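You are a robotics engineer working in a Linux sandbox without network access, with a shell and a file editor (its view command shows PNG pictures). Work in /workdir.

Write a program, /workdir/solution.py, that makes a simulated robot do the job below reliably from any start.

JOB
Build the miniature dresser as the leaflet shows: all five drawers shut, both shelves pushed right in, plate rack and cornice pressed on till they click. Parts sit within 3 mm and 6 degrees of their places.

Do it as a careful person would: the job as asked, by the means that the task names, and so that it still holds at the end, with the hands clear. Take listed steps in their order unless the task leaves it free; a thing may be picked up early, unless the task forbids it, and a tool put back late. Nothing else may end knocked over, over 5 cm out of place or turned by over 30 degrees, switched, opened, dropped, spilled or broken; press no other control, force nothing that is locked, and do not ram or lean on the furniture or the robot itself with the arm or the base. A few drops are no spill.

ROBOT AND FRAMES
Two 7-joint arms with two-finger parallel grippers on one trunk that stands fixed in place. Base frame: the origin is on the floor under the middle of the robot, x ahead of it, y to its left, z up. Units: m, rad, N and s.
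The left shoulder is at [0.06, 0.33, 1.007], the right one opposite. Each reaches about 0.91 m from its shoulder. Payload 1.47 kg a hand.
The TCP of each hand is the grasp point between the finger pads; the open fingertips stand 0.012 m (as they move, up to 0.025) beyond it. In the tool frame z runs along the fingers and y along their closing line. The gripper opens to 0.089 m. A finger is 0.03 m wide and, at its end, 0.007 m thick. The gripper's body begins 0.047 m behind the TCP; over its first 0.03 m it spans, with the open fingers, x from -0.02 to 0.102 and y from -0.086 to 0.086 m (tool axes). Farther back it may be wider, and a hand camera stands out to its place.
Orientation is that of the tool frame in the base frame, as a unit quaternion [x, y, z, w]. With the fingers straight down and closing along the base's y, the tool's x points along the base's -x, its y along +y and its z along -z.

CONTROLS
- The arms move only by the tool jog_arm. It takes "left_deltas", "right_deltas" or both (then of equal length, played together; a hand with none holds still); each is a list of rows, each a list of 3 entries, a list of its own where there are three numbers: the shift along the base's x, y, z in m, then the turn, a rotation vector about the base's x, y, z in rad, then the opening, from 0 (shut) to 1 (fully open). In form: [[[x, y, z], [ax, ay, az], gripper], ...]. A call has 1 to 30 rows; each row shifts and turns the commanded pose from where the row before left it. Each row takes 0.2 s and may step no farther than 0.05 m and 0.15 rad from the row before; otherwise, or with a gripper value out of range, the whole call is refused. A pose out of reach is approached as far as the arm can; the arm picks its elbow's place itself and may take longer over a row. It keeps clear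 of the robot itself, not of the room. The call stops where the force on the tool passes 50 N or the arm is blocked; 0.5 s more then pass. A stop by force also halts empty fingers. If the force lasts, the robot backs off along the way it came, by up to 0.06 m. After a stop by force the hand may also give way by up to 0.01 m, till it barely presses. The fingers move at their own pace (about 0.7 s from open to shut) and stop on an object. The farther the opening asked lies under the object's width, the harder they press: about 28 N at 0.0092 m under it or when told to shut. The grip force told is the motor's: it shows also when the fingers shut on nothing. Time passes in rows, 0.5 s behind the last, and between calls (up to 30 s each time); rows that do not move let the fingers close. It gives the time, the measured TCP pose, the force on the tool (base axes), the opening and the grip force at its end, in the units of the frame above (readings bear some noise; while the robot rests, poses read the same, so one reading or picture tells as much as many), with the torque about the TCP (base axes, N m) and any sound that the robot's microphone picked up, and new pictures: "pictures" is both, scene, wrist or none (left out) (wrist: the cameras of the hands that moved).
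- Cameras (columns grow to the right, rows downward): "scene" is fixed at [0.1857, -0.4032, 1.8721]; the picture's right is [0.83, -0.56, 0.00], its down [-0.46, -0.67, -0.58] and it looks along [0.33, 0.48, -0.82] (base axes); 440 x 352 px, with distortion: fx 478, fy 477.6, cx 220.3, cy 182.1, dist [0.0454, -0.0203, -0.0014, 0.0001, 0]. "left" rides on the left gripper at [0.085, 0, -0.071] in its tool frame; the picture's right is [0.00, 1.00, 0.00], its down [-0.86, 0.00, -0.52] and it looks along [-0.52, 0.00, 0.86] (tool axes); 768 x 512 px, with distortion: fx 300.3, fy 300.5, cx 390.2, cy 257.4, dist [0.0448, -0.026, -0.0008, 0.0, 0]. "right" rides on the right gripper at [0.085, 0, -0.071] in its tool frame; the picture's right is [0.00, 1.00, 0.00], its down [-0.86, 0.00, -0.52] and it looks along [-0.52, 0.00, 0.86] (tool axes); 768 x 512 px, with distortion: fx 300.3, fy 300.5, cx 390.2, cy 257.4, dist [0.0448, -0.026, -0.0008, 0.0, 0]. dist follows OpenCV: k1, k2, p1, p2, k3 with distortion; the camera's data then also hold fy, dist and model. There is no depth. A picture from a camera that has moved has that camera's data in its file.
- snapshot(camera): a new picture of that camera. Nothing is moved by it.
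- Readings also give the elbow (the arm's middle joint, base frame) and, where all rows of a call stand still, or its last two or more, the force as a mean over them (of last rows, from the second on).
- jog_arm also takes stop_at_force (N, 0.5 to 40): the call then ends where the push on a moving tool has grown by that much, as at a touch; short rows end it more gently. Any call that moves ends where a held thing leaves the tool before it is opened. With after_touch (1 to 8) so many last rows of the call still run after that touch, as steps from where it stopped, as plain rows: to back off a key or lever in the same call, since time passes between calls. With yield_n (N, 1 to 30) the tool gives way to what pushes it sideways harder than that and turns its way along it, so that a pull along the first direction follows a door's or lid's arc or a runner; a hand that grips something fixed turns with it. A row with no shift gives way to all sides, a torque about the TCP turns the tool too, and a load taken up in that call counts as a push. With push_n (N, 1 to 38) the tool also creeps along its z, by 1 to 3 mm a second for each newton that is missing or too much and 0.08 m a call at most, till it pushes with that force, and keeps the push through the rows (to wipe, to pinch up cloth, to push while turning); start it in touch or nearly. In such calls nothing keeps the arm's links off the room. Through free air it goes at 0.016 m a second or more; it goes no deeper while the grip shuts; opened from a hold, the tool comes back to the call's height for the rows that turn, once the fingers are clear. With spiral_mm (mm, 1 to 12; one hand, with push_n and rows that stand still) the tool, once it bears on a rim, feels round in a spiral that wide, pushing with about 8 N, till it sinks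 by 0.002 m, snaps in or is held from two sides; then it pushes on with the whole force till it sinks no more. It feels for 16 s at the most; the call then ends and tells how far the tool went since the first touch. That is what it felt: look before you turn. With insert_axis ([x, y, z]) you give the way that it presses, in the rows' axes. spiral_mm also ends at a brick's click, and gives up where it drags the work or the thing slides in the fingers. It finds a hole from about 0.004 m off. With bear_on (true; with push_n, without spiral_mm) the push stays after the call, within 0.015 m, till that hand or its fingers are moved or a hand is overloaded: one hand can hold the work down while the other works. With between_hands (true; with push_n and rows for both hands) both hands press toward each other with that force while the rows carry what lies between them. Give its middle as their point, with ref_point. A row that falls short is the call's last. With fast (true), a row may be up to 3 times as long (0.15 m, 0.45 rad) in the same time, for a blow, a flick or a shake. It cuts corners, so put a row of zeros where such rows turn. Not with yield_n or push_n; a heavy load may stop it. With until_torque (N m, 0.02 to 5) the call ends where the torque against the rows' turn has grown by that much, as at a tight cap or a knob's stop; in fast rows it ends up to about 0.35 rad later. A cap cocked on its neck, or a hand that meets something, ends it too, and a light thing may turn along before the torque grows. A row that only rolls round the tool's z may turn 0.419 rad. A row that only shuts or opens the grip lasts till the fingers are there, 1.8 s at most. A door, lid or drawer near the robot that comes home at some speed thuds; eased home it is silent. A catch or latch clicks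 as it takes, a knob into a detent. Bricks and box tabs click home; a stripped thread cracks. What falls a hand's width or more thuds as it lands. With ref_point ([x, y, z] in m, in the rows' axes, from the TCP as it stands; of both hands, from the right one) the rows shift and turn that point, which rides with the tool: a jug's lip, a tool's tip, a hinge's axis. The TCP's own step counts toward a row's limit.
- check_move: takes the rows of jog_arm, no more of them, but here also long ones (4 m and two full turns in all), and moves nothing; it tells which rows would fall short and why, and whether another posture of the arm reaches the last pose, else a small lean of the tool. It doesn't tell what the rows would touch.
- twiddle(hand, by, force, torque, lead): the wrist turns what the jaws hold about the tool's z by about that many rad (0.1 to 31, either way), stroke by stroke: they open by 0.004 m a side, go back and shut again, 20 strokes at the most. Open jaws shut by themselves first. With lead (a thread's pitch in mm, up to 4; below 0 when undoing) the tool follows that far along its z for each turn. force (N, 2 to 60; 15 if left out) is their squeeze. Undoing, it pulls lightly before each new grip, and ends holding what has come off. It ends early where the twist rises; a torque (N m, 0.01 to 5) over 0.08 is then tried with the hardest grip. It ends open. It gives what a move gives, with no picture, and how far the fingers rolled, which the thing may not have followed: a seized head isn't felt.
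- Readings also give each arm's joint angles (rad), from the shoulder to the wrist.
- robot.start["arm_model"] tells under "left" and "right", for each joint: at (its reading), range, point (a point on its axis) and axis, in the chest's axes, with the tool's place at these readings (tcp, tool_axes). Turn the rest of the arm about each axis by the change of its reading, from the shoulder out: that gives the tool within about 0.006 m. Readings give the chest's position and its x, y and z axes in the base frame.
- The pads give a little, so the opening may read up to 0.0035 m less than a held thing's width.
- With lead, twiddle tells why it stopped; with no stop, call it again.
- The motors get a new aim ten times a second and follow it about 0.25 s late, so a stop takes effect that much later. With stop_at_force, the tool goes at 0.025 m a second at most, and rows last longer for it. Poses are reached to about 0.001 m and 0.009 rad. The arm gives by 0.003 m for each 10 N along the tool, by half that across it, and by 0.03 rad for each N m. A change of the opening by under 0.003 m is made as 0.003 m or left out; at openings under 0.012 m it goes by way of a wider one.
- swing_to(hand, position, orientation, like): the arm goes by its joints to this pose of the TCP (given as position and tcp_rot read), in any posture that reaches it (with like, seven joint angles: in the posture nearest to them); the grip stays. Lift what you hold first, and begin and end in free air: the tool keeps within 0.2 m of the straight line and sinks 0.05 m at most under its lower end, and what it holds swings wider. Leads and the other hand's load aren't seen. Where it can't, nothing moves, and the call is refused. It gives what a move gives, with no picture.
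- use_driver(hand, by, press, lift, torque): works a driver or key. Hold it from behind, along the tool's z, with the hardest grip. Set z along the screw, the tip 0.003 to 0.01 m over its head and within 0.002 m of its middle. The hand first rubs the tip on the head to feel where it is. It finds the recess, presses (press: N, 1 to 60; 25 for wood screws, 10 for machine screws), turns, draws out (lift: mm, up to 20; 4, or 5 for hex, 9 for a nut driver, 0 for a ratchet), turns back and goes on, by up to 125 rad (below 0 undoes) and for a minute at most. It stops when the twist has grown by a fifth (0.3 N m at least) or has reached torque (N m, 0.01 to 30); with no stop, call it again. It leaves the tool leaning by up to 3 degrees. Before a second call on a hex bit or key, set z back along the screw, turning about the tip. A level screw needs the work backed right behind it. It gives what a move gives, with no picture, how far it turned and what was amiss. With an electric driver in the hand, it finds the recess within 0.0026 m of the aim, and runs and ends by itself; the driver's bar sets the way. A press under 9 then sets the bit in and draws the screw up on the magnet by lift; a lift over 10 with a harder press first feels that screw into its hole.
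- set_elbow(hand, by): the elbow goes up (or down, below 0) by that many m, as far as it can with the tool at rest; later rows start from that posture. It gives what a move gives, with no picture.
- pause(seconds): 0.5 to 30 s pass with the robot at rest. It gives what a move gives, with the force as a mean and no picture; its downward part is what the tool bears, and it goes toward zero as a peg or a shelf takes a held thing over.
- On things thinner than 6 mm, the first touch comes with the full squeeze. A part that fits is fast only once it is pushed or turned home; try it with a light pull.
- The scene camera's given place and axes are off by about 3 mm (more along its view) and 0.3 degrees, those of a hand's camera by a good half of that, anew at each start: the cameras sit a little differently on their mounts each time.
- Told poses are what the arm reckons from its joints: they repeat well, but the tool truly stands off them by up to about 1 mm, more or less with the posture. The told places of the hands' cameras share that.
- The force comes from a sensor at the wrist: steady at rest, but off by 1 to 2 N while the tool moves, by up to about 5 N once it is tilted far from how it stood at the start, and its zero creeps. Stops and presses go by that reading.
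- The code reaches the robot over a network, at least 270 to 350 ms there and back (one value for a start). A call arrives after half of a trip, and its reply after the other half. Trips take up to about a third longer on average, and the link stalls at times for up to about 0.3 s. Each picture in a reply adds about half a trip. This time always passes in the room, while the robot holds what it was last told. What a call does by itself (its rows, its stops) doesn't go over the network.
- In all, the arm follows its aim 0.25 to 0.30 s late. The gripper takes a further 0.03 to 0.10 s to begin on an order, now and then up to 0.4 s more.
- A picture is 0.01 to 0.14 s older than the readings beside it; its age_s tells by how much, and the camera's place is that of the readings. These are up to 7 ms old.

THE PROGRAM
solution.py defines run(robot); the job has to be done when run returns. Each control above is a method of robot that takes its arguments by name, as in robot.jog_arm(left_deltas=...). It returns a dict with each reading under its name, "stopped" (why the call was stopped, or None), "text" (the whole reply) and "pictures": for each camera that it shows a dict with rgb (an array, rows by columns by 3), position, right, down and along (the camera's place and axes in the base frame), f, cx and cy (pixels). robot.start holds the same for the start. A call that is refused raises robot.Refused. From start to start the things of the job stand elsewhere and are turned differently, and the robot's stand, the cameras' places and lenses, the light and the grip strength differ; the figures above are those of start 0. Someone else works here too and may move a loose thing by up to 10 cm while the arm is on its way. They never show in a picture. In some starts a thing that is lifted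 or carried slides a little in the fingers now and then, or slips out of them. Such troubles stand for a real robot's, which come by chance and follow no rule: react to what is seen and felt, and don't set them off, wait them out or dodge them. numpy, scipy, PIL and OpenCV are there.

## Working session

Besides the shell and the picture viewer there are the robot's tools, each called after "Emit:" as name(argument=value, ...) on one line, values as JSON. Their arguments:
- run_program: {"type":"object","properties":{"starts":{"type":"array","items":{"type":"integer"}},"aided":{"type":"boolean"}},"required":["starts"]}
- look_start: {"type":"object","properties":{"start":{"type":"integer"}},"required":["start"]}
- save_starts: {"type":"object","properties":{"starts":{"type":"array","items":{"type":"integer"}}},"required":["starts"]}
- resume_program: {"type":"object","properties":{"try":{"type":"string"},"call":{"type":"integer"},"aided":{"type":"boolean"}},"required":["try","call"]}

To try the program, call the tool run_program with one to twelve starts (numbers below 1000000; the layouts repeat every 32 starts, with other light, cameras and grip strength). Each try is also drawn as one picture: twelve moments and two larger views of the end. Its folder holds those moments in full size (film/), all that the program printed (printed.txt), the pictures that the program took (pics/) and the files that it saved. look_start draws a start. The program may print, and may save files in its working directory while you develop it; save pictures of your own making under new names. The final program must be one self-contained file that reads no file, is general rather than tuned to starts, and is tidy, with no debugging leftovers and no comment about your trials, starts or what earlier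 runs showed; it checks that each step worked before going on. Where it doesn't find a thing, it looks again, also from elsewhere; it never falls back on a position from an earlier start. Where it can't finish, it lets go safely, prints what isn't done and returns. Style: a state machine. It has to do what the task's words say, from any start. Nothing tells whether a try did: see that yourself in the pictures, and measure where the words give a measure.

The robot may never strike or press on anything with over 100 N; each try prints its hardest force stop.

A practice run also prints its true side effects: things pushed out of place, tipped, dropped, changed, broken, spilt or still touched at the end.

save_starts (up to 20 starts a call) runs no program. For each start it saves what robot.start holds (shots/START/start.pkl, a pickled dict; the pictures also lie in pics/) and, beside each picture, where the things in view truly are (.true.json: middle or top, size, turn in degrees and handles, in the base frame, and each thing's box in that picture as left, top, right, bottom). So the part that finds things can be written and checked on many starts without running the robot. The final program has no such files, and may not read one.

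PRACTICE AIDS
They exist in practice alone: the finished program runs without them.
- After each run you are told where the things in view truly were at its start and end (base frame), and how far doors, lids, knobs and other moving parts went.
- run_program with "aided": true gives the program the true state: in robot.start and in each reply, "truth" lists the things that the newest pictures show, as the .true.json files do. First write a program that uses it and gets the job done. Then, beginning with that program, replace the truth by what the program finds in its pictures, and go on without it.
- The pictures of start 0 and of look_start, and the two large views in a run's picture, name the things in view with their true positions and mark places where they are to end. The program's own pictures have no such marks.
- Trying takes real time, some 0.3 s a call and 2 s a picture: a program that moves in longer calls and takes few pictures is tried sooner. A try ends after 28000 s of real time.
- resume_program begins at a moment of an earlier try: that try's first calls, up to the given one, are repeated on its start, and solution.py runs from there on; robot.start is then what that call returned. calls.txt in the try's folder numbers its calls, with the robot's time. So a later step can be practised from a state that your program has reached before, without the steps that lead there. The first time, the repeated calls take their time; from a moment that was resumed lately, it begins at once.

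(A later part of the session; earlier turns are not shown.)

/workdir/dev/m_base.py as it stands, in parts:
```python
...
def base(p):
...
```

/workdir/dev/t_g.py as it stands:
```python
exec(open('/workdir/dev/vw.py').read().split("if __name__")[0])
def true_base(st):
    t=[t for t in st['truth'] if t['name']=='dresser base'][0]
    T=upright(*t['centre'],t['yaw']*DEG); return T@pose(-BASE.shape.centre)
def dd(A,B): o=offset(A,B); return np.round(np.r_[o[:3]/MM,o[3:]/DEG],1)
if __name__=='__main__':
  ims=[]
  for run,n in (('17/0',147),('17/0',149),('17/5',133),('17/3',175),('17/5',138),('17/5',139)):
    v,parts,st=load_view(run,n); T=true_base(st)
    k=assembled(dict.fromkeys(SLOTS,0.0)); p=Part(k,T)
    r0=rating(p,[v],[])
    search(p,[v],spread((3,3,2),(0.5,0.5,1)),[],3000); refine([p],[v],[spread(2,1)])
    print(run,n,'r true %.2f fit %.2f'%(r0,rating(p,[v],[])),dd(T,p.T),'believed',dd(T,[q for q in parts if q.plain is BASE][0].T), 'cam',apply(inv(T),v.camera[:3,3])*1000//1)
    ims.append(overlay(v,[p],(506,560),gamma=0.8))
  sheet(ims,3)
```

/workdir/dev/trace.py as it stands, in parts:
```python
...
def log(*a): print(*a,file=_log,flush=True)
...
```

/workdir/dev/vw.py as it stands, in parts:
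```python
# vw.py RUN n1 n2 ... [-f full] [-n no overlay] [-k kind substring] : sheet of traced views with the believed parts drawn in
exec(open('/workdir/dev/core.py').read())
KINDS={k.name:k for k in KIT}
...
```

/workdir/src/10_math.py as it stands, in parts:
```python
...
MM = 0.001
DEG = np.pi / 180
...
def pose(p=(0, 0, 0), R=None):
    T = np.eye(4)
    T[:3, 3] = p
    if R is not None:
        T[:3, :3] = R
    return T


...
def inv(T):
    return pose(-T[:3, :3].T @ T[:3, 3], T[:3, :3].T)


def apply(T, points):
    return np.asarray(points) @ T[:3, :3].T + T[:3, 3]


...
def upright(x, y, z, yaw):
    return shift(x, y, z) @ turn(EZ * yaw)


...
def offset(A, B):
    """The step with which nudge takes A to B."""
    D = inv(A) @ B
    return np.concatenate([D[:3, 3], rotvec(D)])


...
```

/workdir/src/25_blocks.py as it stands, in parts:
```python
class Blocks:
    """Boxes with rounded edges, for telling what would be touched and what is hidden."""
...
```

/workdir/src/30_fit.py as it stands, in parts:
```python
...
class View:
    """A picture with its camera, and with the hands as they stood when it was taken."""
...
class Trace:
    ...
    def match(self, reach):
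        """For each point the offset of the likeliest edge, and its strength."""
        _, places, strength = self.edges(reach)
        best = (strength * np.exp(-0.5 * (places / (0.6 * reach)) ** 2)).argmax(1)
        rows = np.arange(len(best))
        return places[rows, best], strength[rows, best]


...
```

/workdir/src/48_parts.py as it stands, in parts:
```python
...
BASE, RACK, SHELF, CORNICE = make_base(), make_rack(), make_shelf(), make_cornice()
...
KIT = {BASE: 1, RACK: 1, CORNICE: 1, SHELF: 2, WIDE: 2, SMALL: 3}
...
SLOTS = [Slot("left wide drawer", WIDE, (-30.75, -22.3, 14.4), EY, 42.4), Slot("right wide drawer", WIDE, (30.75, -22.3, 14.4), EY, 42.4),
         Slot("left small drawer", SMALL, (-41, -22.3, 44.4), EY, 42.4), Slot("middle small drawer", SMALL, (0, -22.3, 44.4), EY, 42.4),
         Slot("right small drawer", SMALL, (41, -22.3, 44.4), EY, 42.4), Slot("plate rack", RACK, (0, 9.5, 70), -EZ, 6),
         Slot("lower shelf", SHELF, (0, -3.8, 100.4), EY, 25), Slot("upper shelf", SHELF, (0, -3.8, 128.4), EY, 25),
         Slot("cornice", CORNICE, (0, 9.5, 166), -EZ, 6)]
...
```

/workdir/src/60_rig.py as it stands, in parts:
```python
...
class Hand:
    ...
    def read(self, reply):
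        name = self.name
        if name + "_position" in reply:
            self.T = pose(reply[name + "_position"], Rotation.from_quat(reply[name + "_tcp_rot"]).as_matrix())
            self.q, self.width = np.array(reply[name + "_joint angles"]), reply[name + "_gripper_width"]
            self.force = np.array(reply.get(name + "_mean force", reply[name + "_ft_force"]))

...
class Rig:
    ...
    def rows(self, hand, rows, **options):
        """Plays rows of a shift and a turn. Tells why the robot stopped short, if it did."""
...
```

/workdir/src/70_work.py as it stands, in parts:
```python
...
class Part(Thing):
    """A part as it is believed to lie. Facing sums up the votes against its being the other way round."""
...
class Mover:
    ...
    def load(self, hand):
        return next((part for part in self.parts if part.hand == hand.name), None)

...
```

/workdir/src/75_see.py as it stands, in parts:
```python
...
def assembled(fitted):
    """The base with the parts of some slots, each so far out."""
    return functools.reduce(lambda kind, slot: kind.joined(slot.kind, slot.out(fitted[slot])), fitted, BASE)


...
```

View /workdir/dev/v/a.png

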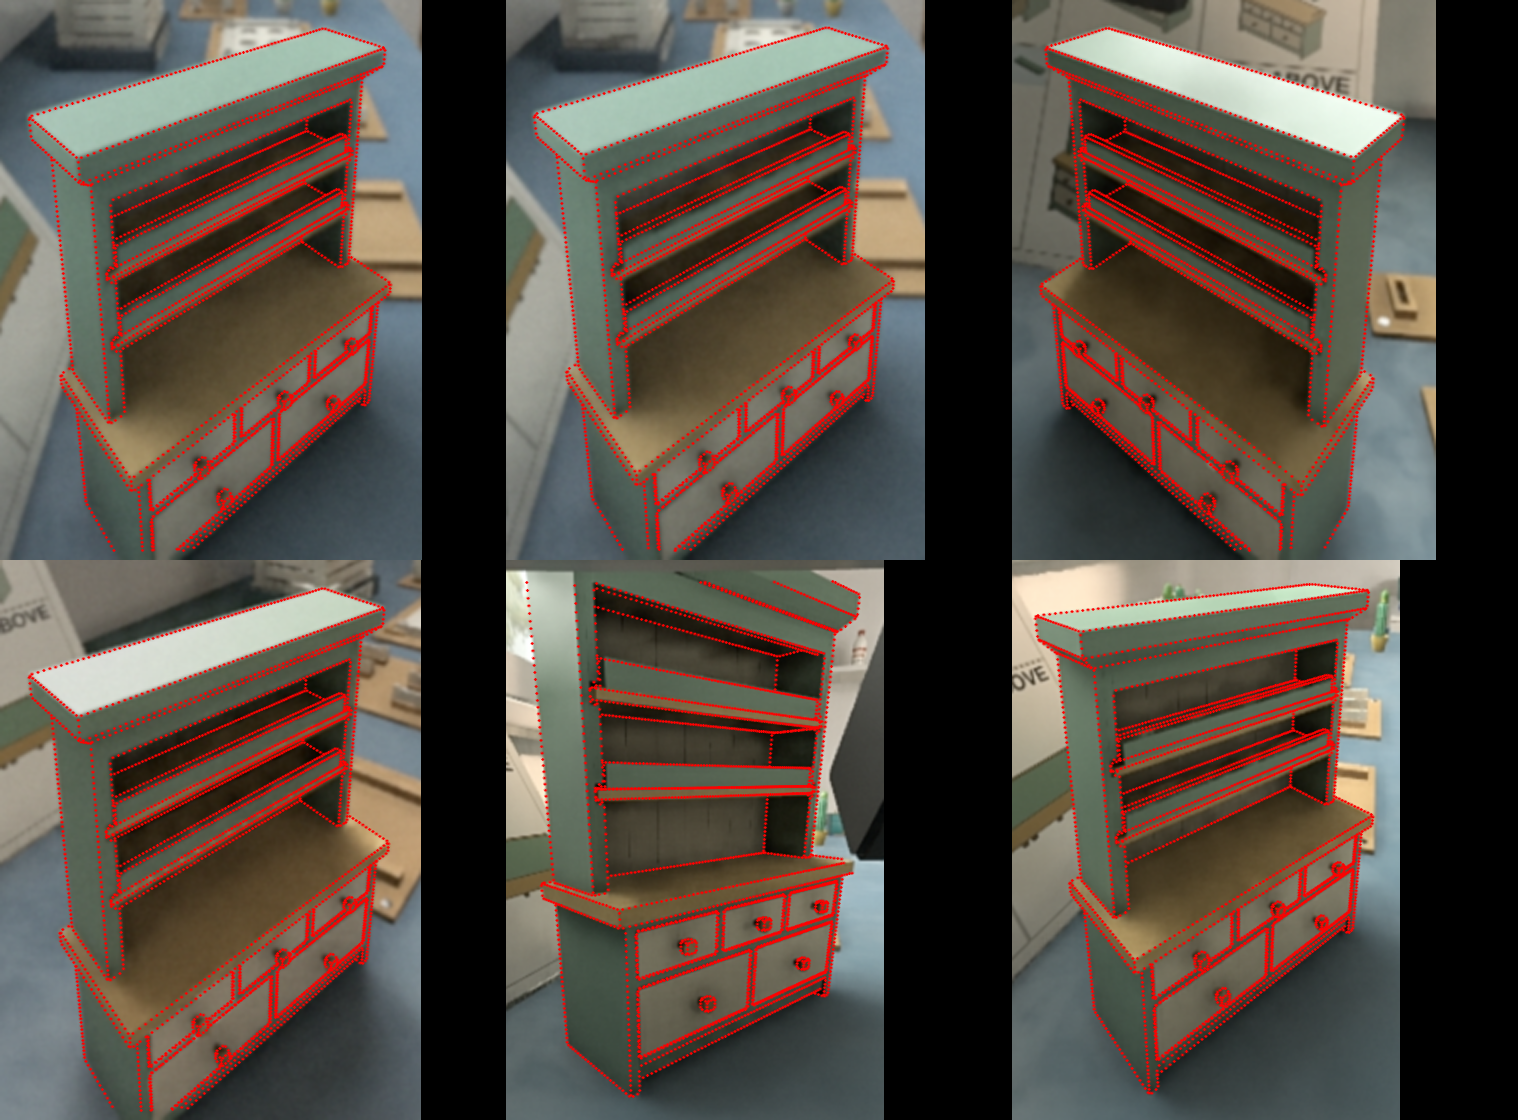

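```bash
cd /workdir; cat > dev/lg.sh <<'E'
#!/bin/bash
# lg.sh RUN/START pattern before after [max]: compact excerpt of a log round the first matches
r=$(printf "%03d" ${1%/*}); grep -v "facing.*[0-9] $\|^PLAN" /workdir/runs/${r}_start${1#*/}/log.txt | sed -E 's/^ +//; s/ t=None//; s/small drawer/sm/g; s/wide drawer/wi/g; s/plate rack/rack/g; s/track //; s/  +/ /g; s/-0\.0/0/g; s/0\.0([] |])/0\1/g' | grep -m ${5:-1} -B$3 -A$4 -E "$2" | cut -c1-${W:-150}
E
chmod +x dev/lg.sh; dev/lg.sh 17/5 "TROUBLE the left wi" 70 0 | grep -v "^v[0-9]* base"
```

```text
v8 wi [-0.6 1.6 -1.3|0 -0.1 0.1] r1.26
closed 57.5 (57.7..57.7) [-0.17 0.23 0.51]
v9 wi left [0 -0.3 -0.2|0.3 0 0] r1.20
DELIVER left wi call 28 cpu 60
move wi l c3.2 pick - g[ 0. 20. 30.] o68 table (0.576 0.274 0.731 y-90 t0) o74
v10 wi left [0 0 -0.1|0.1 0 0] r1.21
v11 wi [0.4 0 -0.7|0 0 0.2] r1.24
v11 wi [1.3 -0.9 -1.2|0 0 0.2] r1.22
v11 sm [0.5 1.0 -0.7|0 0 0.1] r1.22
v11 sm [0.3 1.7 -1.1|0.1 -0.1 0.2] r1.16
FETCH left wi call 35 cpu 62
move base l c0.7 pick 1,51,4.71,0 g[ 0. 0. 83.] o67 table (0.605 0.080 0.731 y-125 t0) o67
closed 50.8 (51.0..51.0) [0.03 0.26 0.79]
DELIVER left wi call 44 cpu 75
move base l c0.1 pick - g[-1. 0. 84.] o61 table (0.605 0.080 0.731 y-125 t0) o67
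FETCH left wi call 51 cpu 76
move wi l c6.3 pick 0,58,4.97,3.14 g[ 0. -4. 33.] o68 slot left 21 o74
v16 wi [0.2 -1.0 -1.3|0.1 0 -0.1] r1.07
v16 wi [-0.9 0.4 -1.3|0.1 0.1 -0.2] r1.16
v16 sm [-1.3 -1.1 -1.3|0 0 0.1] r1.04
closed 57.5 (57.7..57.7) [-0.26 0.4 0.59]
v17 wi left [0.2 0.3 -0.4|-0.1 -0.1 0.1] r1.12
DELIVER left wi call 61 cpu 81
move wi l c2.7 pick - g[-0. -4. 34.] o68 slot left 21 o74
v18 wi left [0 0 0|0.3 0 0] r1.12
measure v18 [-0.5 -70.1 20.9|0.3 0.3 0.4] left 70.4 aside 21.2 ang 0.5 dresser [1.0 0.5 -1.6|-0.1 -0.1 -0.2]
tips right c2.2 [-0.5 -0.29 -0.82] [-12.55 8.3 92.74]
bear 9 right calls 3 df [0.8 0. 7.9] moved [ 0.1 -0.3 -1.6] aim [-1.85 -0.84 -7.2 ]
v20 wi left [0 -0.1 0.1|-0.1 0 -0.1] r1.16
measure v20 [0.3 -48.7 2.9|0.4 0.2 -0.4] left 49.0 aside 3.4 ang 0.6 dresser [0.2 -1.0 -3.8|-0.3 -0.4 0.1]
v21 wi left [0 0.1 0|0.1 0 0] r1.15
measure v21 [0.2 -49.9 0.2|-0.1 0.3 0.2] left 50 aside 0.3 ang 0.4 dresser [-0.3 0 0.2|0.2 0 -0.2]
call 77 jog_arm STOP [] {} [([0.0, 0.2, 0.4], 57.5), ([0.1, 0.1, 0.7], 0.0)]
touch 6 True moved 4.2 short 4.1 [0. 0.2 0.4]
v22 wi left [0 -0.1 0|0 0 0] r1.18
measure v22 [-0.9 -41.9 0|-0.2 0.2 0] left 41.9 aside 0.9 ang 0.3 dresser [0.1 0.4 -0.1|0.2 0 -0.1]
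lead_in False [[0.0, 0.3, 0.8], [0.0, 0.5, 0.1]]
v23 wi left [0 0.1 0|0 0 0] r1.17
measure v23 [0.6 -50.5 -1.2|0.4 -0.1 0.2] left 50.7 aside 1.1 ang 0.5 dresser [0 0.2 0|-0.1 0.1 -0.2]
touch 6 False moved 7.7 short 0.9 [-1. 0.4 0.4]
v24 wi left [0 -0.1 0.1|0 0 0] r1.16
measure v24 [-0.4 -43.1 -1.1|-0.1 0.1 0.1] left 43.2 aside 1.4 ang 0.2 dresser [-0.2 5.2 0|0 0 0.1]
lead_in False [[-0.3, 0.1, 0.6], [-0.1, 0.4, 0.2]]
v25 wi left [0 0.1 0|0 0 0] r1.16
measure v25 [-0.7 -49.4 -1.0|0 0.1 0] left 49.5 aside 1.2 ang 0.1 dresser [0 -0.1 -0.1|0 0 0.1]
touch 6 False moved 7.4 short 0.5 [-0.2 0.2 0.2]
v26 wi left [0 -0.3 0.1|-0.5 0 0] r1.17
measure v26 [-0.7 -41.6 0.3|-0.2 0.2 -0.4] left 41.8 aside 0.5 ang 0.5 dresser [-0.3 4.2 0.3|0.1 0 0.5]
lead_in False [[-0.2, 0.2, 0.3], [0.0, 0.2, 0.5]]
v27 wi left [0 0.1 0|0.1 0 0] r1.17
measure v27 [-0.1 -49.3 -0.8|0.3 0 0] left 49.5 aside 0.5 ang 0.3 dresser [0 -0.4 0|0 0 0.1]
touch 6 False moved 8.3 short 0.9 [-0.3 0.5 1.5]
v28 wi left [0 -0.1 0|0 0 0] r1.17
measure v28 [-0.2 -41.7 -0.5|0.2 0.1 -0.1] left 41.8 aside 0.4 ang 0.2 dresser [-0.2 4.6 -0.2|-0.1 0 0.1]
lead_in False [[-0.1, 0.2, 0.6], [0.2, 0.6, 0.4]]
TROUBLE the left wi doesn't go in call 97 v 28
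```

```bash
cd /workdir; cat > dev/t_m.py <<'E'
# believed against true place of a held part relative to its slot, at every measure
exec(open('/workdir/dev/t_g.py').read().split("if __name__")[0])
import re
NAMES={'wide drawer':'wide dresser drawer','small drawer':'small dresser drawer','shelf':'dresser shelf','plate rack':'plate rack','cornice':'dresser cornice'}
def rel(run,n,slot):
    d=pickle.load(open(glob.glob('/workdir/runs/%03d_start%s'%(int(run.split('/')[0]),run.split('/')[1]))[0]+f'/v{n:03d}.pkl','rb')); st=d['state']
    held=[p for p in st['parts'] if p[2]]; base=[p for p in st['parts'] if p[0]=='base']
    if not held or not base or not any(t['name']=='dresser base' for t in st['truth']): return None
    W=d['tools'][held[0][2]]@held[0][1]; c=apply(W,slot.kind.shape.centre); want=apply(slot.seat,slot.kind.shape.centre)
    tt=[t for t in st['truth'] if t['name']==NAMES[slot.kind.name]]
    if not tt: return None
    t=min(tt,key=lambda t:np.linalg.norm(c-t['centre'])); B=true_base(st)
    B=pose(B[:3,3],base[0][1][:3,:3])
    return (apply(inv(base[0][1]),c)-want)/MM,(apply(inv(B),t['centre'])-want)/MM,(c-t['centre'])/MM,(base[0][1][:3,3]-B[:3,3])/MM
if __name__=='__main__':
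  for run in sys.argv[1:]:
    slot=None; rows=[]; res=''
    def out():
        if rows:
            R=np.array(rows); print(run,'%-20s'%slot.name,'n%2d'%len(R),'belief-truth rel',(R[:,0]-R[:,1]).mean(0).round(1),'part',R[:,2].mean(0).round(1),'base',R[:,3].mean(0).round(1),res)
    for l in open(glob.glob('/workdir/runs/%03d_start%s'%(int(run.split('/')[0]),run.split('/')[1]))[0]+'/log.txt'):
        m=re.match(r'[A-Z]+ (.*) call',l)
        if m:
            out(); rows=[]; res=''; slot=next((s for s in SLOTS if s.name==m[1]),None)
        m=re.match(r' +measure v(\d+)',l)
        if m and slot:
            r=rel(run,int(m[1]),slot)
            if r: rows.append(r)
        if 'lead_in' in l: res+='+' if 'True' in l else '-'
    out()
E
python3 dev/t_m.py 17/0 17/1 17/2 17/3 17/5 17/6 17/8 | sed 's/ drawer//; s/belief-truth //; s/  */ /g'
```

```text
Traceback (most recent call last):
  File "/workdir/dev/t_m.py", line 2, in <module>
    exec(open('/workdir/dev/t_g.py').read().split("if __name__")[0])
    ~~~~^^^^^^^^^^^^^^^^^^^^^^^^^^^^^^^^^^^^^^^^^^^^^^^^^^^^^^^^^^^^
  File "<string>", line 1
    exec(open('/workdir/dev/vw.py').read().split("
                                                 ^
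SyntaxError: unterminated string literal (detected at line 1)
```

```bash
cd /workdir; cat >> dev/core.py <<'E'
KINDS={k.name:k for k in KIT}
def rundir(run): return glob.glob('/workdir/runs/%03d_start%s'%(int(run.split('/')[0]),(run+'/*').split('/')[1]))[0]
def true_base(st):
    t=[t for t in st['truth'] if t['name']=='dresser base'][0]
    return upright(*t['centre'],t['yaw']*DEG)@pose(-BASE.shape.centre)
def dd(A,B): o=offset(A,B); return np.round(np.r_[o[:3]/MM,o[3:]/DEG],1)
def parts_of(st):
    parts=[]
    for nm,T,hand,pi,fa,tw in st['parts']:
        p=Part(KINDS[nm],T); p.hand,p.pinched,p.facing,p.twin=hand,pi,fa,tw
        if p.kind is BASE:
            p.kind=assembled({SLOTS[i]:o for i,o in (st['fitted'] if 'fitted' in st else dict.fromkeys(st['filled'],0)).items()}); p.shape=p.kind.shape
        parts.append(p)
    return parts
def load_view(run,n):
    d=pickle.load(open(rundir(run)+f'/v{int(n):03d}.pkl','rb'))
    pic=dict(d['pic']); pic['rgb']=cv2.imdecode(pic['jpg'],1)
    v=View(pic,d['camera'],d['tools'],Blocks(d['screens'])); v.table=d['table']; v.n=int(n); v.pic=pic
    return v,parts_of(d['state']),d['state']
E
python3 - <<'E'
import re
s=open('/workdir/dev/vw.py').read(); a=s.index("KINDS="); b=s.index("if __name__"); open('/workdir/dev/vw.py','w').write(s[:a]+s[b:])
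s=open('/workdir/dev/t_m.py').read().split('\n'); s[1]="exec(open('/workdir/dev/core.py').read())"; open('/workdir/dev/t_m.py','w').write('\n'.join(s))
E
python3 dev/t_m.py 17/0 17/1 17/2 17/3 17/5 17/6 17/8 | sed 's/ drawer//; s/belief-truth //; s/  */ /g; s/\[ /[/g; s/^17.//'
```

```text
0 left wide n 3 rel [-0.5 -3. 0.4] part [-3.3 2.4 -0.2] base [-1.6 -0.1 -0.8] +
0 right wide n 7 rel [-0.2 -2. 0.2] part [-1.5 0.7 -0.1] base [-0.2 -0.9 -0.3] --+
0 left small n 2 rel [-0.2 -7. 0.9] part [-5.1 4.2 0.3] base [-0.3 -0.8 -0.5] +
0 middle small n 9 rel [-0.4 1.3 -1.4] part [-0.5 -0.7 -2. ] base [-1.6 0.1 -0.6] ----
0 middle small n 8 rel [0.5 -3.3 0.2] part [-1.7 1.1 0.1] base [0.9 -1. 0.1] -+
0 right small n 8 rel [-0.2 -1.8 0.8] part [-1.7 1.2 0.2] base [-0.7 -0.3 -0.6] --+
0 plate rack n 3 rel [0.5 -0.8 16.9] part [0.1 -0.5 17.5] base [1.3 -0.6 0.5] +
0 lower shelf n 3 rel [-0.1 -4.6 0.5] part [-3.1 2.7 0.1] base [-0.1 -0.8 -0.4] +
0 upper shelf n 2 rel [-0.8 -7.6 0.5] part [-4.3 4.9 -0.1] base [0.2 -1.3 -0.6] +
0 cornice n 3 rel [-1.2 0.5 18.1] part [1.1 -0.5 17.7] base [-0.2 -0.9 -0.5] +
1 left wide n 7 rel [0.1 -1.7 0.9] part [-2.3 1.5 -0.2] base [-0.8 0.6 -1. ] --+
1 right wide n 7 rel [-0.4 -2.3 0.6] part [-2.2 1.6 -0.4] base [-0.5 -0. -0.9] --+
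1 left small n 4 rel [-0.5 -3.3 0.9] part [-3.2 2.4 0. ] base [-0.7 0.2 -0.9] -+
1 middle small n 1 rel [-1.4 14.9 -7.1] part [5.4 -3.2 -4.8] base [-7.2 4.5 2.6] 
1 middle small n 7 rel [-0.4 -0.8 0.6] part [-2.9 1.9 0.1] base [-2.5 1.1 -0.4] --+
1 right small n 8 rel [-0.7 -1.6 1.3] part [-2.1 2. 0.3] base [-1.3 0.4 -1. ] --+
1 plate rack n 2 rel [-1. 0.7 24.2] part [0.6 0.5 25.4] base [-0.9 -0.1 1.2] +
1 lower shelf n 3 rel [0.3 -3.7 0. ] part [-2.8 2.5 -0.1] base [0.4 0.7 -0.1] +
2 left wide n 2 rel [-0.5 -5.9 0.7] part [-5.3 4.7 -0.1] base [-0.8 0.9 -0.8] +
2 right wide n 2 rel [0.7 -15.9 10.1] part [-13.6 9.6 9.9] base [-0.2 0.6 -0. ] +
2 left small n 7 rel [0.4 -1.6 0.7] part [-1.8 1.5 0.2] base [-0.2 0.9 -0.5] --+
2 middle small n 6 rel [0.1 -2.3 0.9] part [-2.4 2.4 0.3] base [-0.5 1.1 -0.6] --+
2 right small n 6 rel [0.4 -2.3 0.6] part [-2.9 2. 0.3] base [-0.8 0.9 -0.4] --+
2 plate rack n 3 rel [0.1 -0.5 17. ] part [-0.2 0.6 17.2] base [-0. -0. 0.2] +
2 lower shelf n 4 rel [0.3 -3.1 0.4] part [-2.6 2.3 -0.4] base [0.1 0.8 -0.9] +
3 left wide n 3 rel [-0.3 -4. 0.4] part [-3.3 2.4 0.2] base [0.2 0.4 -0.2] +
3 right wide n 3 rel [-1. -10.4 6.7] part [-9.4 5.5 6.5] base [-0.7 -0. -0.3] +
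3 left small n 4 rel [0. -2.7 0.7] part [-3. 1.2 0.7] base [-0.5 0. 0. ] -+
3 middle small n 8 rel [0.1 -2.2 0.6] part [-1.8 1.1 0.4] base [0.2 0.1 -0.2] -+
3 right small n12 rel [-0.4 1.1 -1.3] part [1. 0.2 -1.3] base [-0.1 0.2 0.1] ----
3 right small n12 rel [-0.2 0.7 -1.3] part [0.6 0.3 -1.3] base [-0.1 0.3 0. ] ----
3 right small n 9 rel [-0.1 -1.5 0.3] part [-1.9 0.8 0.4] base [-0.6 0.3 0. ] ----
3 right small n 7 rel [-0.4 -2.4 0.4] part [-2.4 0.8 0.4] base [-0.3 -0.2 -0.1] --+
3 plate rack n 2 rel [0.5 0.4 24.7] part [-0.1 -0. 24.8] base [-0.4 0.7 0.1] +
3 lower shelf n 3 rel [0.5 -4. 0.7] part [-3.7 0.9 0.8] base [0.3 0.4 0.1] +
3 upper shelf n 3 rel [0.1 -4.3 0.4] part [-3. 1.2 0.6] base [1.2 0.2 0.1] +
3 cornice n 2 rel [0.9 -0.1 25.8] part [-0.4 -0.2 25.5] base [-0. 0.7 -0.2] +
5 left wide n10 rel [0.1 1.9 -1.1] part [0.5 0. -1.5] base [-1. 1.1 -0.4] ----
5 left wide n 7 rel [0.3 -1.9 0.9] part [-2.3 1.8 0.4] base [-0.6 0.9 -0.5] --+
5 right wide n 7 rel [0.2 -1.9 0.9] part [-2. 1.3 0.7] base [-0.3 0.4 -0.2] --+
5 left small n 3 rel [0.2 -4.1 1. ] part [-3.7 2.7 0.7] base [-0.1 0.6 -0.2] +
5 middle small n 5 rel [0.5 -2.1 1. ] part [-2.9 1.5 1.2] base [-0.9 0.7 0.3] -+
5 right small n 3 rel [0.3 -3.9 1.3] part [-3.4 2.5 1.4] base [-0. 0.5 0.1] +
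5 plate rack n 2 rel [-0.3 -0.4 25. ] part [0.2 0.4 24.6] base [0.3 -0.1 -0.4] +
5 lower shelf n 2 rel [1.1 -7.4 0.5] part [-5.9 3.7 0.8] base [0.9 0.6 0.3] +
5 upper shelf n 3 rel [0.3 -4.1 0.7] part [-2.8 2. 1.3] base [0.7 -0. 0.6] +
5 cornice n 2 rel [0.3 0.4 26.2] part [0.1 -0.2 24.5] base [-0.1 0.1 -1.7] +
6 left wide n 3 rel [-0.4 -4.9 1. ] part [-3.2 3.5 -0. ] base [-0.1 -0.3 -0.9] +
6 right wide n11 rel [-0.2 0.9 -1. ] part [0.1 0.4 -1.9] base [-0.8 0.8 -0.9] ----
6 right wide n 9 rel [-0. 1.6 -1.4] part [0.2 -0.1 -2.2] base [-1. 1.1 -0.8] ----
6 right wide n 9 rel [0. -1.5 1.1] part [-2.2 2.4 0.2] base [-1.2 1.4 -0.9] ----
6 right wide n 5 rel [1.3 -2.2 4.8] part [-4.2 2.7 4. ] base [-1.8 2. -0.8] +
6 left small n 6 rel [0.1 -2.1 1. ] part [-2.7 1.7 0. ] base [-0.9 0.6 -1. ] --+
6 middle small n 7 rel [-0.3 -2.2 1. ] part [-3. 2.5 0.2] base [-1.4 0.9 -0.8] --+
6 right small n 7 rel [-0.3 -1.8 0.8] part [-2.2 2. -0.1] base [-1. 0.6 -0.9] --+
6 plate rack n 6 rel [-41.3 -16.6 21.1] part [8.5 35.9 5.3] base [-2.8 -8.8 -6.9] 
8 left wide n 6 rel [-0.2 -2.8 0.5] part [-2.2 2. 0.8] base [-0. 0.2 0.4] --+
8 right wide n 2 rel [0.1 -7.7 -0.3] part [-5.8 4.4 0. ] base [0.5 -0.1 0.3] +
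8 left small n 7 rel [0.2 -2.3 0.4] part [-2.1 1.7 0.7] base [-0.1 0.6 0.3] --+
8 middle small n 6 rel [-0.3 -2.3 0.1] part [-2.1 2. 0.7] base [-0.5 0.4 0.6] --+
8 right small n 6 rel [-0.6 -3.2 0.5] part [-2.3 2. 0.9] base [-0.1 -0.4 0.4] --+
```

```bash
cd /workdir; ls runs/017_start5/pics | head -8; ls runs/017_start5/pics | wc -l; ls runs/017_start5/pics | tail -4; head -c 600 runs/017_start5/calls.txt; sed -n 75,80p runs/017_start5/calls.txt | cut -c1-200
```

```text
000_left.json
000_left.png
000_right.json
000_right.png
000_scene.json
000_scene.png
002_left.json
002_left.png
302
733_left.json
733_left.png
736_left.json
736_left.png
1 3.7 s swing_to
2 4.0 s snapshot
3 11.0 s swing_to
4 11.4 s snapshot
5 17.5 s swing_to
6 17.8 s snapshot
7 21.1 s swing_to
8 23.2 s swing_to
9 25.3 s swing_to
10 25.6 s snapshot
11 32.0 s swing_to
12 32.4 s snapshot
13 39.5 s swing_to
14 40.0 s snapshot
15 42.1 s swing_to
16 43.9 s swing_to
17 45.6 s swing_to
18 47.3 s swing_to
19 47.7 s snapshot
20 79.3 s jog_arm
21 83.2 s swing_to
22 83.7 s snapshot
23 86.0 s jog_arm
24 88.2 s jog_arm
25 90.3 s jog_arm
26 92.8 s jog_arm
27 94.1 s jog_arm
28 94.4 s snapshot
29 98.2 s jog_arm
30 98.7 s snapshot
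31 101.3 s jog_arm
32 102.9 s jog_arm
33 104.5 s75 196.7 s snapshot
76 198.9 s jog_arm
77 200.9 s jog_arm
78 201.3 s snapshot
79 203.6 s jog_arm
80 204.9 s jog_arm
```

```bash
cd /workdir; python3 - <<'E'
s=open('/workdir/dev/t_m.py').read()
s=s.replace("st=d['state']\n","st=d['state']; st['truth']=pickle.load(open(rundir(run)+f'/v{n-1:03d}.pkl','rb'))['state']['truth']\n")
s=s.replace("if r: rows.append(r)","if r and np.abs(r[0]-r[1]).max()<6: rows.append(r)").replace(".round(1),res)",".round(1),res,grip)").replace("    m=re.match(r' +measure","    if '  move ' in l: grip=l.split('pick')[1][:22]\n        m=re.match(r' +measure")
open('/workdir/dev/t_m.py','w').write(s)
E
python3 dev/t_m.py 17/0 17/1 17/3 17/5 17/6 17/8 | sed 's/ drawer//; s/belief-truth //; s/  */ /g; s/\[ /[/g; s/^17.//; s/ - g/ /'
```

```text
0 left wide n 3 rel [-0.3 1. 0.6] part [-0.7 -0.6 -0.2] base [-1.6 -0.1 -0.8] + [0. -8. 24.] o68 
0 right wide n 7 rel [0.1 -0.3 0.2] part [-0. -0.9 -0.1] base [0.2 -1. -0.3] --+ [-0. -4. 33.] o68 
0 left small n 2 rel [0.2 -0.3 0.4] part [-0.6 -0.8 -0.2] base [-0.3 -0.8 -0.5] + [0. -2. 31.] o47 
0 middle small n 9 rel [-0.6 -0.9 0.7] part [-0.6 -0. 0.1] base [-0.4 -1.1 -0.6] ---- [0. -2. 30.] o47 
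0 middle small n 7 rel [0.1 -0.9 0.7] part [-0.5 -0.1 0. ] base [0.1 -0.7 -0.6] -+ [0. -1. 29.] o47 
0 right small n 8 rel [-0.3 -0.3 0.7] part [-0.2 -0.3 0.1] base [-0.2 -0.7 -0.6] --+ [0. -2. 31.] o47 
0 plate rack n 3 rel [1. -1.1 0.6] part [-0.2 -0.5 1.1] base [1.3 -0.6 0.5] + [1. 0. 109.] o
0 lower shelf n 3 rel [-1.1 0.8 -0.2] part [1.2 -0.7 -0.6] base [-0.1 -0.8 -0.4] + [31. -19. 6.] o
0 upper shelf n 2 rel [-1.2 0.2 0.5] part [1.2 -0.6 -0.1] base [0.2 -1.3 -0.6] + [31. -19. 5.] o
0 cornice n 3 rel [-0.8 0.6 1.1] part [0.8 -0.8 0.7] base [-0.2 -0.9 -0.5] + [0. -3. 32.] o44 
1 left wide n 7 rel [0.2 -0.1 0.7] part [-0.4 0.1 -0.3] base [-0.2 0.2 -1. ] --+ [0. -5. 34.] o68 
1 right wide n 7 rel [-0.6 -0.8 0.6] part [-0.5 0.8 -0.4] base [-0.2 -0.2 -0.9] --+ [0. -5. 34.] o68 
1 left small n 4 rel [-0.3 -0.5 0.6] part [-0.7 0.4 -0.2] base [-0.5 -0.1 -0.9] -+ [0. -2. 31.] o47 
1 middle small n 6 rel [-0.2 -0.4 0.9] part [-0.9 0.4 -0.2] base [-0.7 0. -1. ] --+ [0. -3. 30.] o47 
1 right small n 8 rel [-0.5 -0.2 1. ] part [-0.6 0.7 0. ] base [-0.8 0.2 -1. ] --+ [0. -2. 31.] o47 
1 plate rack n 2 rel [-1.4 0.9 -0.3] part [0.6 0.5 0.9] base [-0.9 -0.1 1.2] + [-18. 12. 108.] o
1 lower shelf n 3 rel [-0.6 0.6 -0. ] part [1.2 0.9 -0.1] base [0.4 0.7 -0.1] + [38. -21. 6.] oTraceback (most recent call last):
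  File "/workdir/dev/t_m.py", line 25, in <module>
    if '  move ' in l: grip=l.split('pick')[1][:22]
                            ~~~~~~~~~~~~~~~^^^
IndexError: list index out of range
```

```bash
cd /workdir; sed -i "s/if '  move ' in l:/if ' pick ' in l:/" dev/t_m.py; python3 dev/t_m.py 17/2 17/3 17/5 17/6 17/8 | sed 's/ drawer//; s/belief-truth //; s/  */ /g; s/\[ /[/g; s/^17.//; s/ - g/ /; s/ o[0-9 ]*$//'; python3 dev/vw.py 17/5 22 24 26 28 -k left,base
```

```text
2 left wide n 2 rel [0.3 0.7 0.7] part [-0.3 0.2 -0.1] base [-0.8 0.9 -0.8] + [0. -4. 33.]
2 right wide n 2 rel [0.2 -1. -0.1] part [-0.6 0.6 -0.1] base [0.3 0.1 -0. ] + [0. -8. 24.]
2 left small n 7 rel [0.4 -0.1 0.8] part [-0.1 0.5 0.3] base [0.2 0.8 -0.5] --+ [-0. -3. 29.]
2 middle small n 6 rel [0.1 -0.6 0.8] part [-0.4 1.1 0.1] base [0.1 0.8 -0.6] --+ [-0. -3. 30.]
2 right small n 6 rel [0.1 -0.3 0.4] part [-0.4 0.6 0.1] base [-0.1 0.6 -0.4] --+ [-0. -3. 29.]
2 plate rack n 3 rel [-0.8 -0.4 0.7] part [0.1 0.9 0.9] base [-0. -0. 0.2] + [3. 0. 99.]
2 lower shelf n 4 rel [0.7 0.3 -0.1] part [-0.1 0.1 -0.9] base [0.1 0.8 -0.9] + [31. -18. 6.]
3 left wide n 3 rel [-0.2 -0.3 0.1] part [0.1 0.7 -0.1] base [0.2 0.4 -0.2] + [0. -4. 33.]
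3 right wide n 3 rel [-0.6 0.7 0.8] part [0.3 0.2 0.5] base [-0.7 -0. -0.3] + [0. -7. 25.]
3 left small n 4 rel [-0.1 -0. 0.5] part [0. 0.2 0.5] base [-0. 0. 0.] -+ [0. -3. 30.]
3 middle small n 8 rel [-0. -0.9 0.4] part [-0.3 0.6 0.3] base [0.5 0.1 -0.2] -+ [-0. -3. 30.]
3 right small n12 rel [-0.1 -0.6 0.3] part [0.1 0.2 0.4] base [0.6 -0.1 0.1] ---- [-0. -5. 30.]
3 right small n12 rel [-0. -0.7 0.2] part [-0. 0.2 0.2] base [0.6 -0.1 0. ] ---- [1. -5. 31.]
3 right small n 9 rel [-0. -0.7 0.2] part [-0. 0.1 0.3] base [0.7 -0.2 0. ] ---- [0. -5. 31.]
3 right small n 7 rel [-0.2 -0.5 0.4] part [-0.3 -0. 0.4] base [0.2 -0.4 -0.1] --+ [0. -3. 31.]
3 plate rack n 2 rel [0.6 0.4 -0.3] part [-0.1 -0. -0.2] base [-0.4 0.7 0.1] + [-61. -23. 40.]
3 lower shelf n 3 rel [0.5 0.1 0. ] part [0.3 -0.1 0.1] base [0.3 0.4 0.1] + [31. -18. 6.]
3 upper shelf n 3 rel [0.3 0.3 0.1] part [1. -0.1 0.2] base [0.8 0.2 0.1] + [32. -18. 5.]
3 cornice n 2 rel [1. -0.1 0.8] part [-0.4 -0.2 0.5] base [-0. 0.7 -0.2] + [0. -3. 31.]
5 left wide n10 rel [-0.1 -0.2 0.5] part [0. 0.5 0.1] base [0.2 0.3 -0.4] ---- [-0. -4. 34.]
5 left wide n 7 rel [0.2 -0.1 0.6] part [-0. 0.3 0.1] base [0.1 0.5 -0.5] --+ [0. -4. 33.]
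5 right wide n 7 rel [-0. -0.3 0.6] part [0.1 0.2 0.4] base [0.4 0. -0.2] --+ [-0. -5. 34.]
5 left small n 3 rel [-0.2 0. 0.6] part [-0. 0.7 0.4] base [-0.1 0.6 -0.2] + [-0. -2. 31.]
5 middle small n 5 rel [-0.1 0.2 0.4] part [-0.3 0.5 0.6] base [-0.5 0.5 0.3] -+ [-0. -3. 30.]
5 right small n 3 rel [-0.1 0.2 0.6] part [0.2 0.5 0.7] base [-0. 0.5 0.1] + [-0. -2. 30.]
5 plate rack n 2 rel [-0.2 0.3 0.5] part [0.2 -0.1 0.1] base [-0.2 -0.1 -0.4] + [1. 0. 95.]
5 lower shelf n 2 rel [0.7 -0.5 0. ] part [0.1 0.2 0.3] base [0.9 0.6 0.3] + [31. -19. 6.]
5 upper shelf n 3 rel [0.3 -0.5 -0. ] part [0.2 0. 0.6] base [0.7 -0. 0.6] + [38. -18. 5.]
5 cornice n 2 rel [0. -0.3 1.3] part [-0.4 0.3 -0.5] base [-0.1 0.1 -1.7] + [-1. -3. 31.]
6 left wide n 3 rel [-0.2 -1.3 0.6] part [-0.9 0.8 -0.3] base [-0.1 -0.3 -0.9] + [0. -5. 32.]
6 right wide n11 rel [-0.1 -0.7 0.5] part [-0.3 0.5 -0.3] base [0.1 0. -0.9] ---- [0. -4. 33.]
6 right wide n 9 rel [-0. -0.6 0.5] part [-0.3 0.5 -0.3] base [0.1 0.1 -0.8] ---- [0. -4. 33.]
6 right wide n 9 rel [0.3 -0.4 0.7] part [-0.4 0.4 -0.1] base [0.1 0.3 -0.9] ---- [0. -4. 33.]
6 right wide n 4 rel [1.1 0.9 1.3] part [-1.5 0.2 0.3] base [-1.5 1.6 -0.9] + [0. -8. 24.]
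6 left small n 6 rel [0.1 -0.1 1. ] part [-0.7 0.3 0. ] base [-0.6 0.4 -1. ] --+ [0. -3. 30.]
6 middle small n 7 rel [-0.2 -0.2 0.9] part [-0.6 0.7 0.1] base [-0.6 0.3 -0.8] --+ [0. -3. 30.]
6 right small n 7 rel [-0.1 0. 0.7] part [-0.4 0.2 -0.2] base [-0.4 0.2 -0.9] --+ [0. -3. 30.]
6 plate rack n 2 rel [-2.9 -0.5 3.8] part [0.1 0.5 -0.7] base [-1.3 -2.3 -4.3] [-0. 0. 92.]
8 left wide n 6 rel [-0.4 -0.8 0.4] part [0.1 0.5 0.8] base [0.5 -0.3 0.4] --+ [-0. -4. 33.]
8 right wide n 2 rel [0.1 -0.9 -0.3] part [-0.3 0.4 0. ] base [0.5 -0.1 0.3] + [-0. -5. 32.]
8 left small n 7 rel [0.1 -0.3 0.4] part [-0. 0.6 0.7] base [0.3 0.5 0.3] --+ [0. -2. 30.]
8 middle small n 6 rel [-0.3 -0.2 0.1] part [0. 0.5 0.7] base [0. 0.1 0.6] --+ [-0. -2. 30.]
8 right small n 6 rel [-0.4 -0.7 0.4] part [0.1 0.1 0.9] base [0.4 -0.6 0.4] --+ [0. -2. 30.]
```

View /workdir/dev/v/a.png

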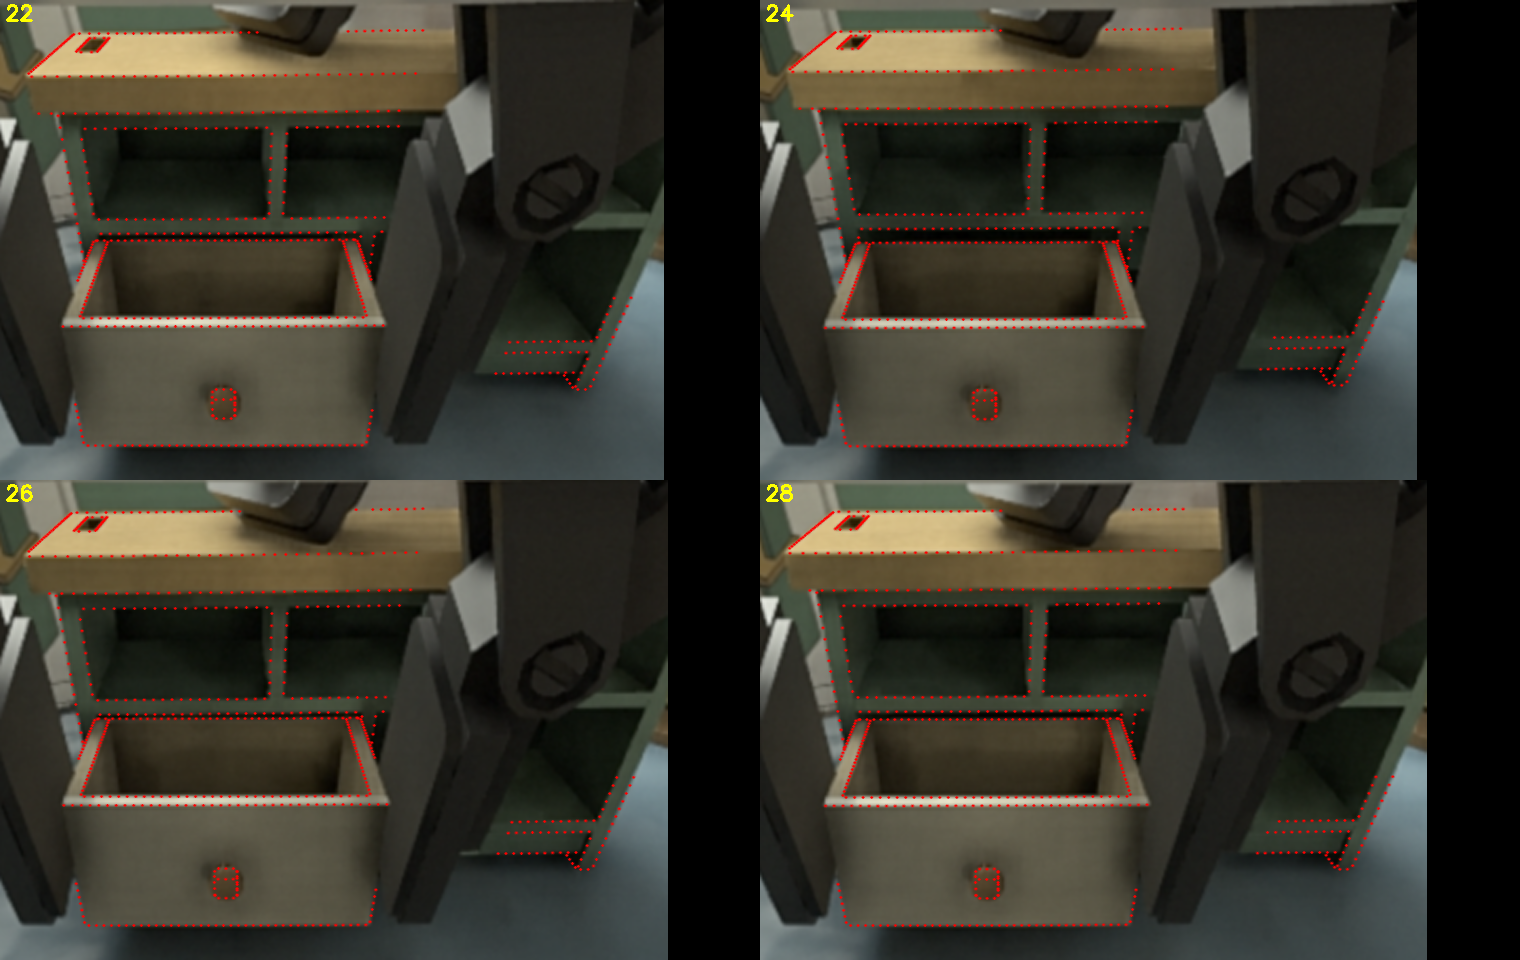

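```bash
cd /workdir; cat > dev/t_l.py <<'E'
import re,sys,glob,numpy as np
rows=[]
for f in sorted(glob.glob('/workdir/runs/%03d_start*/log.txt'%int(sys.argv[1]))):
    L=open(f).read().split('\n'); slot=''
    for i,l in enumerate(L):
        m=re.match(r'[A-Z]+ (.*) call',l)
        if m: slot=m[1]
        if l.startswith('    touch 6') and any(k in slot for k in sys.argv[2:]):
            nxt=next((x for x in L[i:] if 'measure' in x),None); res=next((x for x in L[i:] if 'lead_in' in x),None)
            if not res: continue
            v=list(map(float,re.findall(r'-?[\d.]+',nxt.split('[')[1])[:6])); br=max(eval(res.split(None,2)[2]),key=lambda f:f[2])[2]
            dm=list(map(float,re.findall(r'-?[\d.]+',nxt.split('[')[2])[:3]))
            rows.append(('True' in res,v[2],v[0],v[1],v[3],'True' in l,br,dm[1],f.split('start')[1].split('/')[0],slot))
for ok in (False,True):
    print(ok,' '.join('%.1f/%.1f%s%s'%(r[1],r[2],'b'*(r[6]>4),'s'*r[5]) for r in sorted(rows) if r[0]==ok))
    print('   y',' '.join('%.1f'%-r[3] for r in sorted(rows) if r[0]==ok))
E
python3 dev/t_l.py 17 drawer; python3 dev/t_l.py 17 shelf
```

```text
False -2.3/-0.3 -2.0/-0.9 -2.0/-0.7 -1.7/0.4 -1.5/0.1 -1.5/0.2 -1.5/0.2 -1.4/0.3 -1.1/-0.6 -1.1/-0.4 -1.0/-0.4 -0.9/-0.2 -0.8/-0.7 -0.7/0.3s -0.6/-0.5s -0.6/0.2 -0.6/0.6s -0.5/-0.5 -0.5/-0.2 -0.5/0.0s -0.3/-1.0 -0.3/-0.6s -0.3/0.3 -0.3/0.4s -0.3/0.5s -0.2/-0.7s -0.2/-0.7s -0.2/-0.4s -0.2/-0.3s -0.1/-1.2 -0.1/-0.5s -0.1/-0.2 -0.1/0.1 -0.1/0.3s -0.1/0.7 -0.0/-0.9s 0.0/-0.2s 0.0/-0.2s 0.0/-0.1 0.0/0.8 0.1/-1.0 0.1/-0.4s 0.1/0.0 0.1/0.1 0.1/0.1s 0.1/0.3 0.2/-0.9 0.2/-0.5 0.2/-0.5 0.2/-0.2s 0.2/0.1 0.2/0.2s 0.2/0.4s 0.2/0.6s 0.2/0.8s 0.2/1.1s 0.3/-0.7 0.3/-0.3 0.3/-0.0s 0.3/0.5 0.3/1.1 0.4/-0.7 0.4/-0.5 0.4/-0.1s 0.4/0.1s 0.4/0.2s 0.4/0.6 0.5/-0.5 0.5/-0.1s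 0.5/0.5s 0.7/-1.6 0.7/-0.6 0.7/-0.2s 0.7/1.1s 0.9/-0.9 19.1/-0.2
   y 43.2 42.9 42.6 43.8 43.4 43.5 43.2 43.4 43.3 43.1 42.8 43.3 43.1 44.0 42.3 41.2 42.5 41.7 41.7 42.9 41.4 42.2 40.9 42.6 41.9 41.9 41.9 40.8 42.5 42.1 41.6 40.6 41.6 41.3 41.4 41.9 43.1 41.2 41.0 39.7 41.5 42.1 42.3 41.3 40.7 40.8 41.3 40.6 40.2 41.9 41.5 42.0 41.2 41.2 41.5 41.7 41.6 41.1 41.6 40.0 40.2 41.5 40.9 40.5 40.6 42.0 40.2 40.6 41.8 41.6 41.1 41.2 41.8 42.2 40.4 70.5
True -1.2/0.8 -0.8/0.3b -0.5/0.3b -0.2/-0.1b -0.1/-0.1 -0.0/-0.2 -0.0/0.2 0.0/0.3b 0.1/-0.7 0.1/0.0b 0.1/0.7 0.1/0.7b 0.2/-0.1 0.2/-0.0 0.2/0.1 0.2/0.4 0.2/0.7 0.3/-0.4 0.3/0.3 0.4/-0.5 0.4/0.3 0.5/-0.4 0.5/-0.2 0.5/0.1 0.5/0.2b 0.5/0.5 0.5/0.7 0.5/0.7 0.5/0.8 0.6/-0.2 0.7/0.2 0.7/0.3 0.8/-0.9 0.8/-0.7 1.1/-0.1b 19.5/1.2
   y 39.3 37.7 38.4 36.8 38.5 38.7 37.3 37.4 38.8 38.2 39.5 37.7 38.1 38.3 38.4 38.6 37.5 38.4 37.7 36.4 38.1 38.2 39.1 38.9 37.4 37.5 39.5 38.9 38.0 38.3 39.4 38.3 38.9 39.2 37.7 69.3
False 
   y 
True -1.0/-2.2 -1.0/-2.2 -0.7/0.2 -0.6/0.2 -0.3/-0.4 -0.2/-0.0 -0.1/0.2b 0.0/-0.4 0.1/-0.5b 0.2/-0.6
   y 51.8 51.8 19.8 19.6 19.2 19.4 19.5 18.8 19.1 20.0
```

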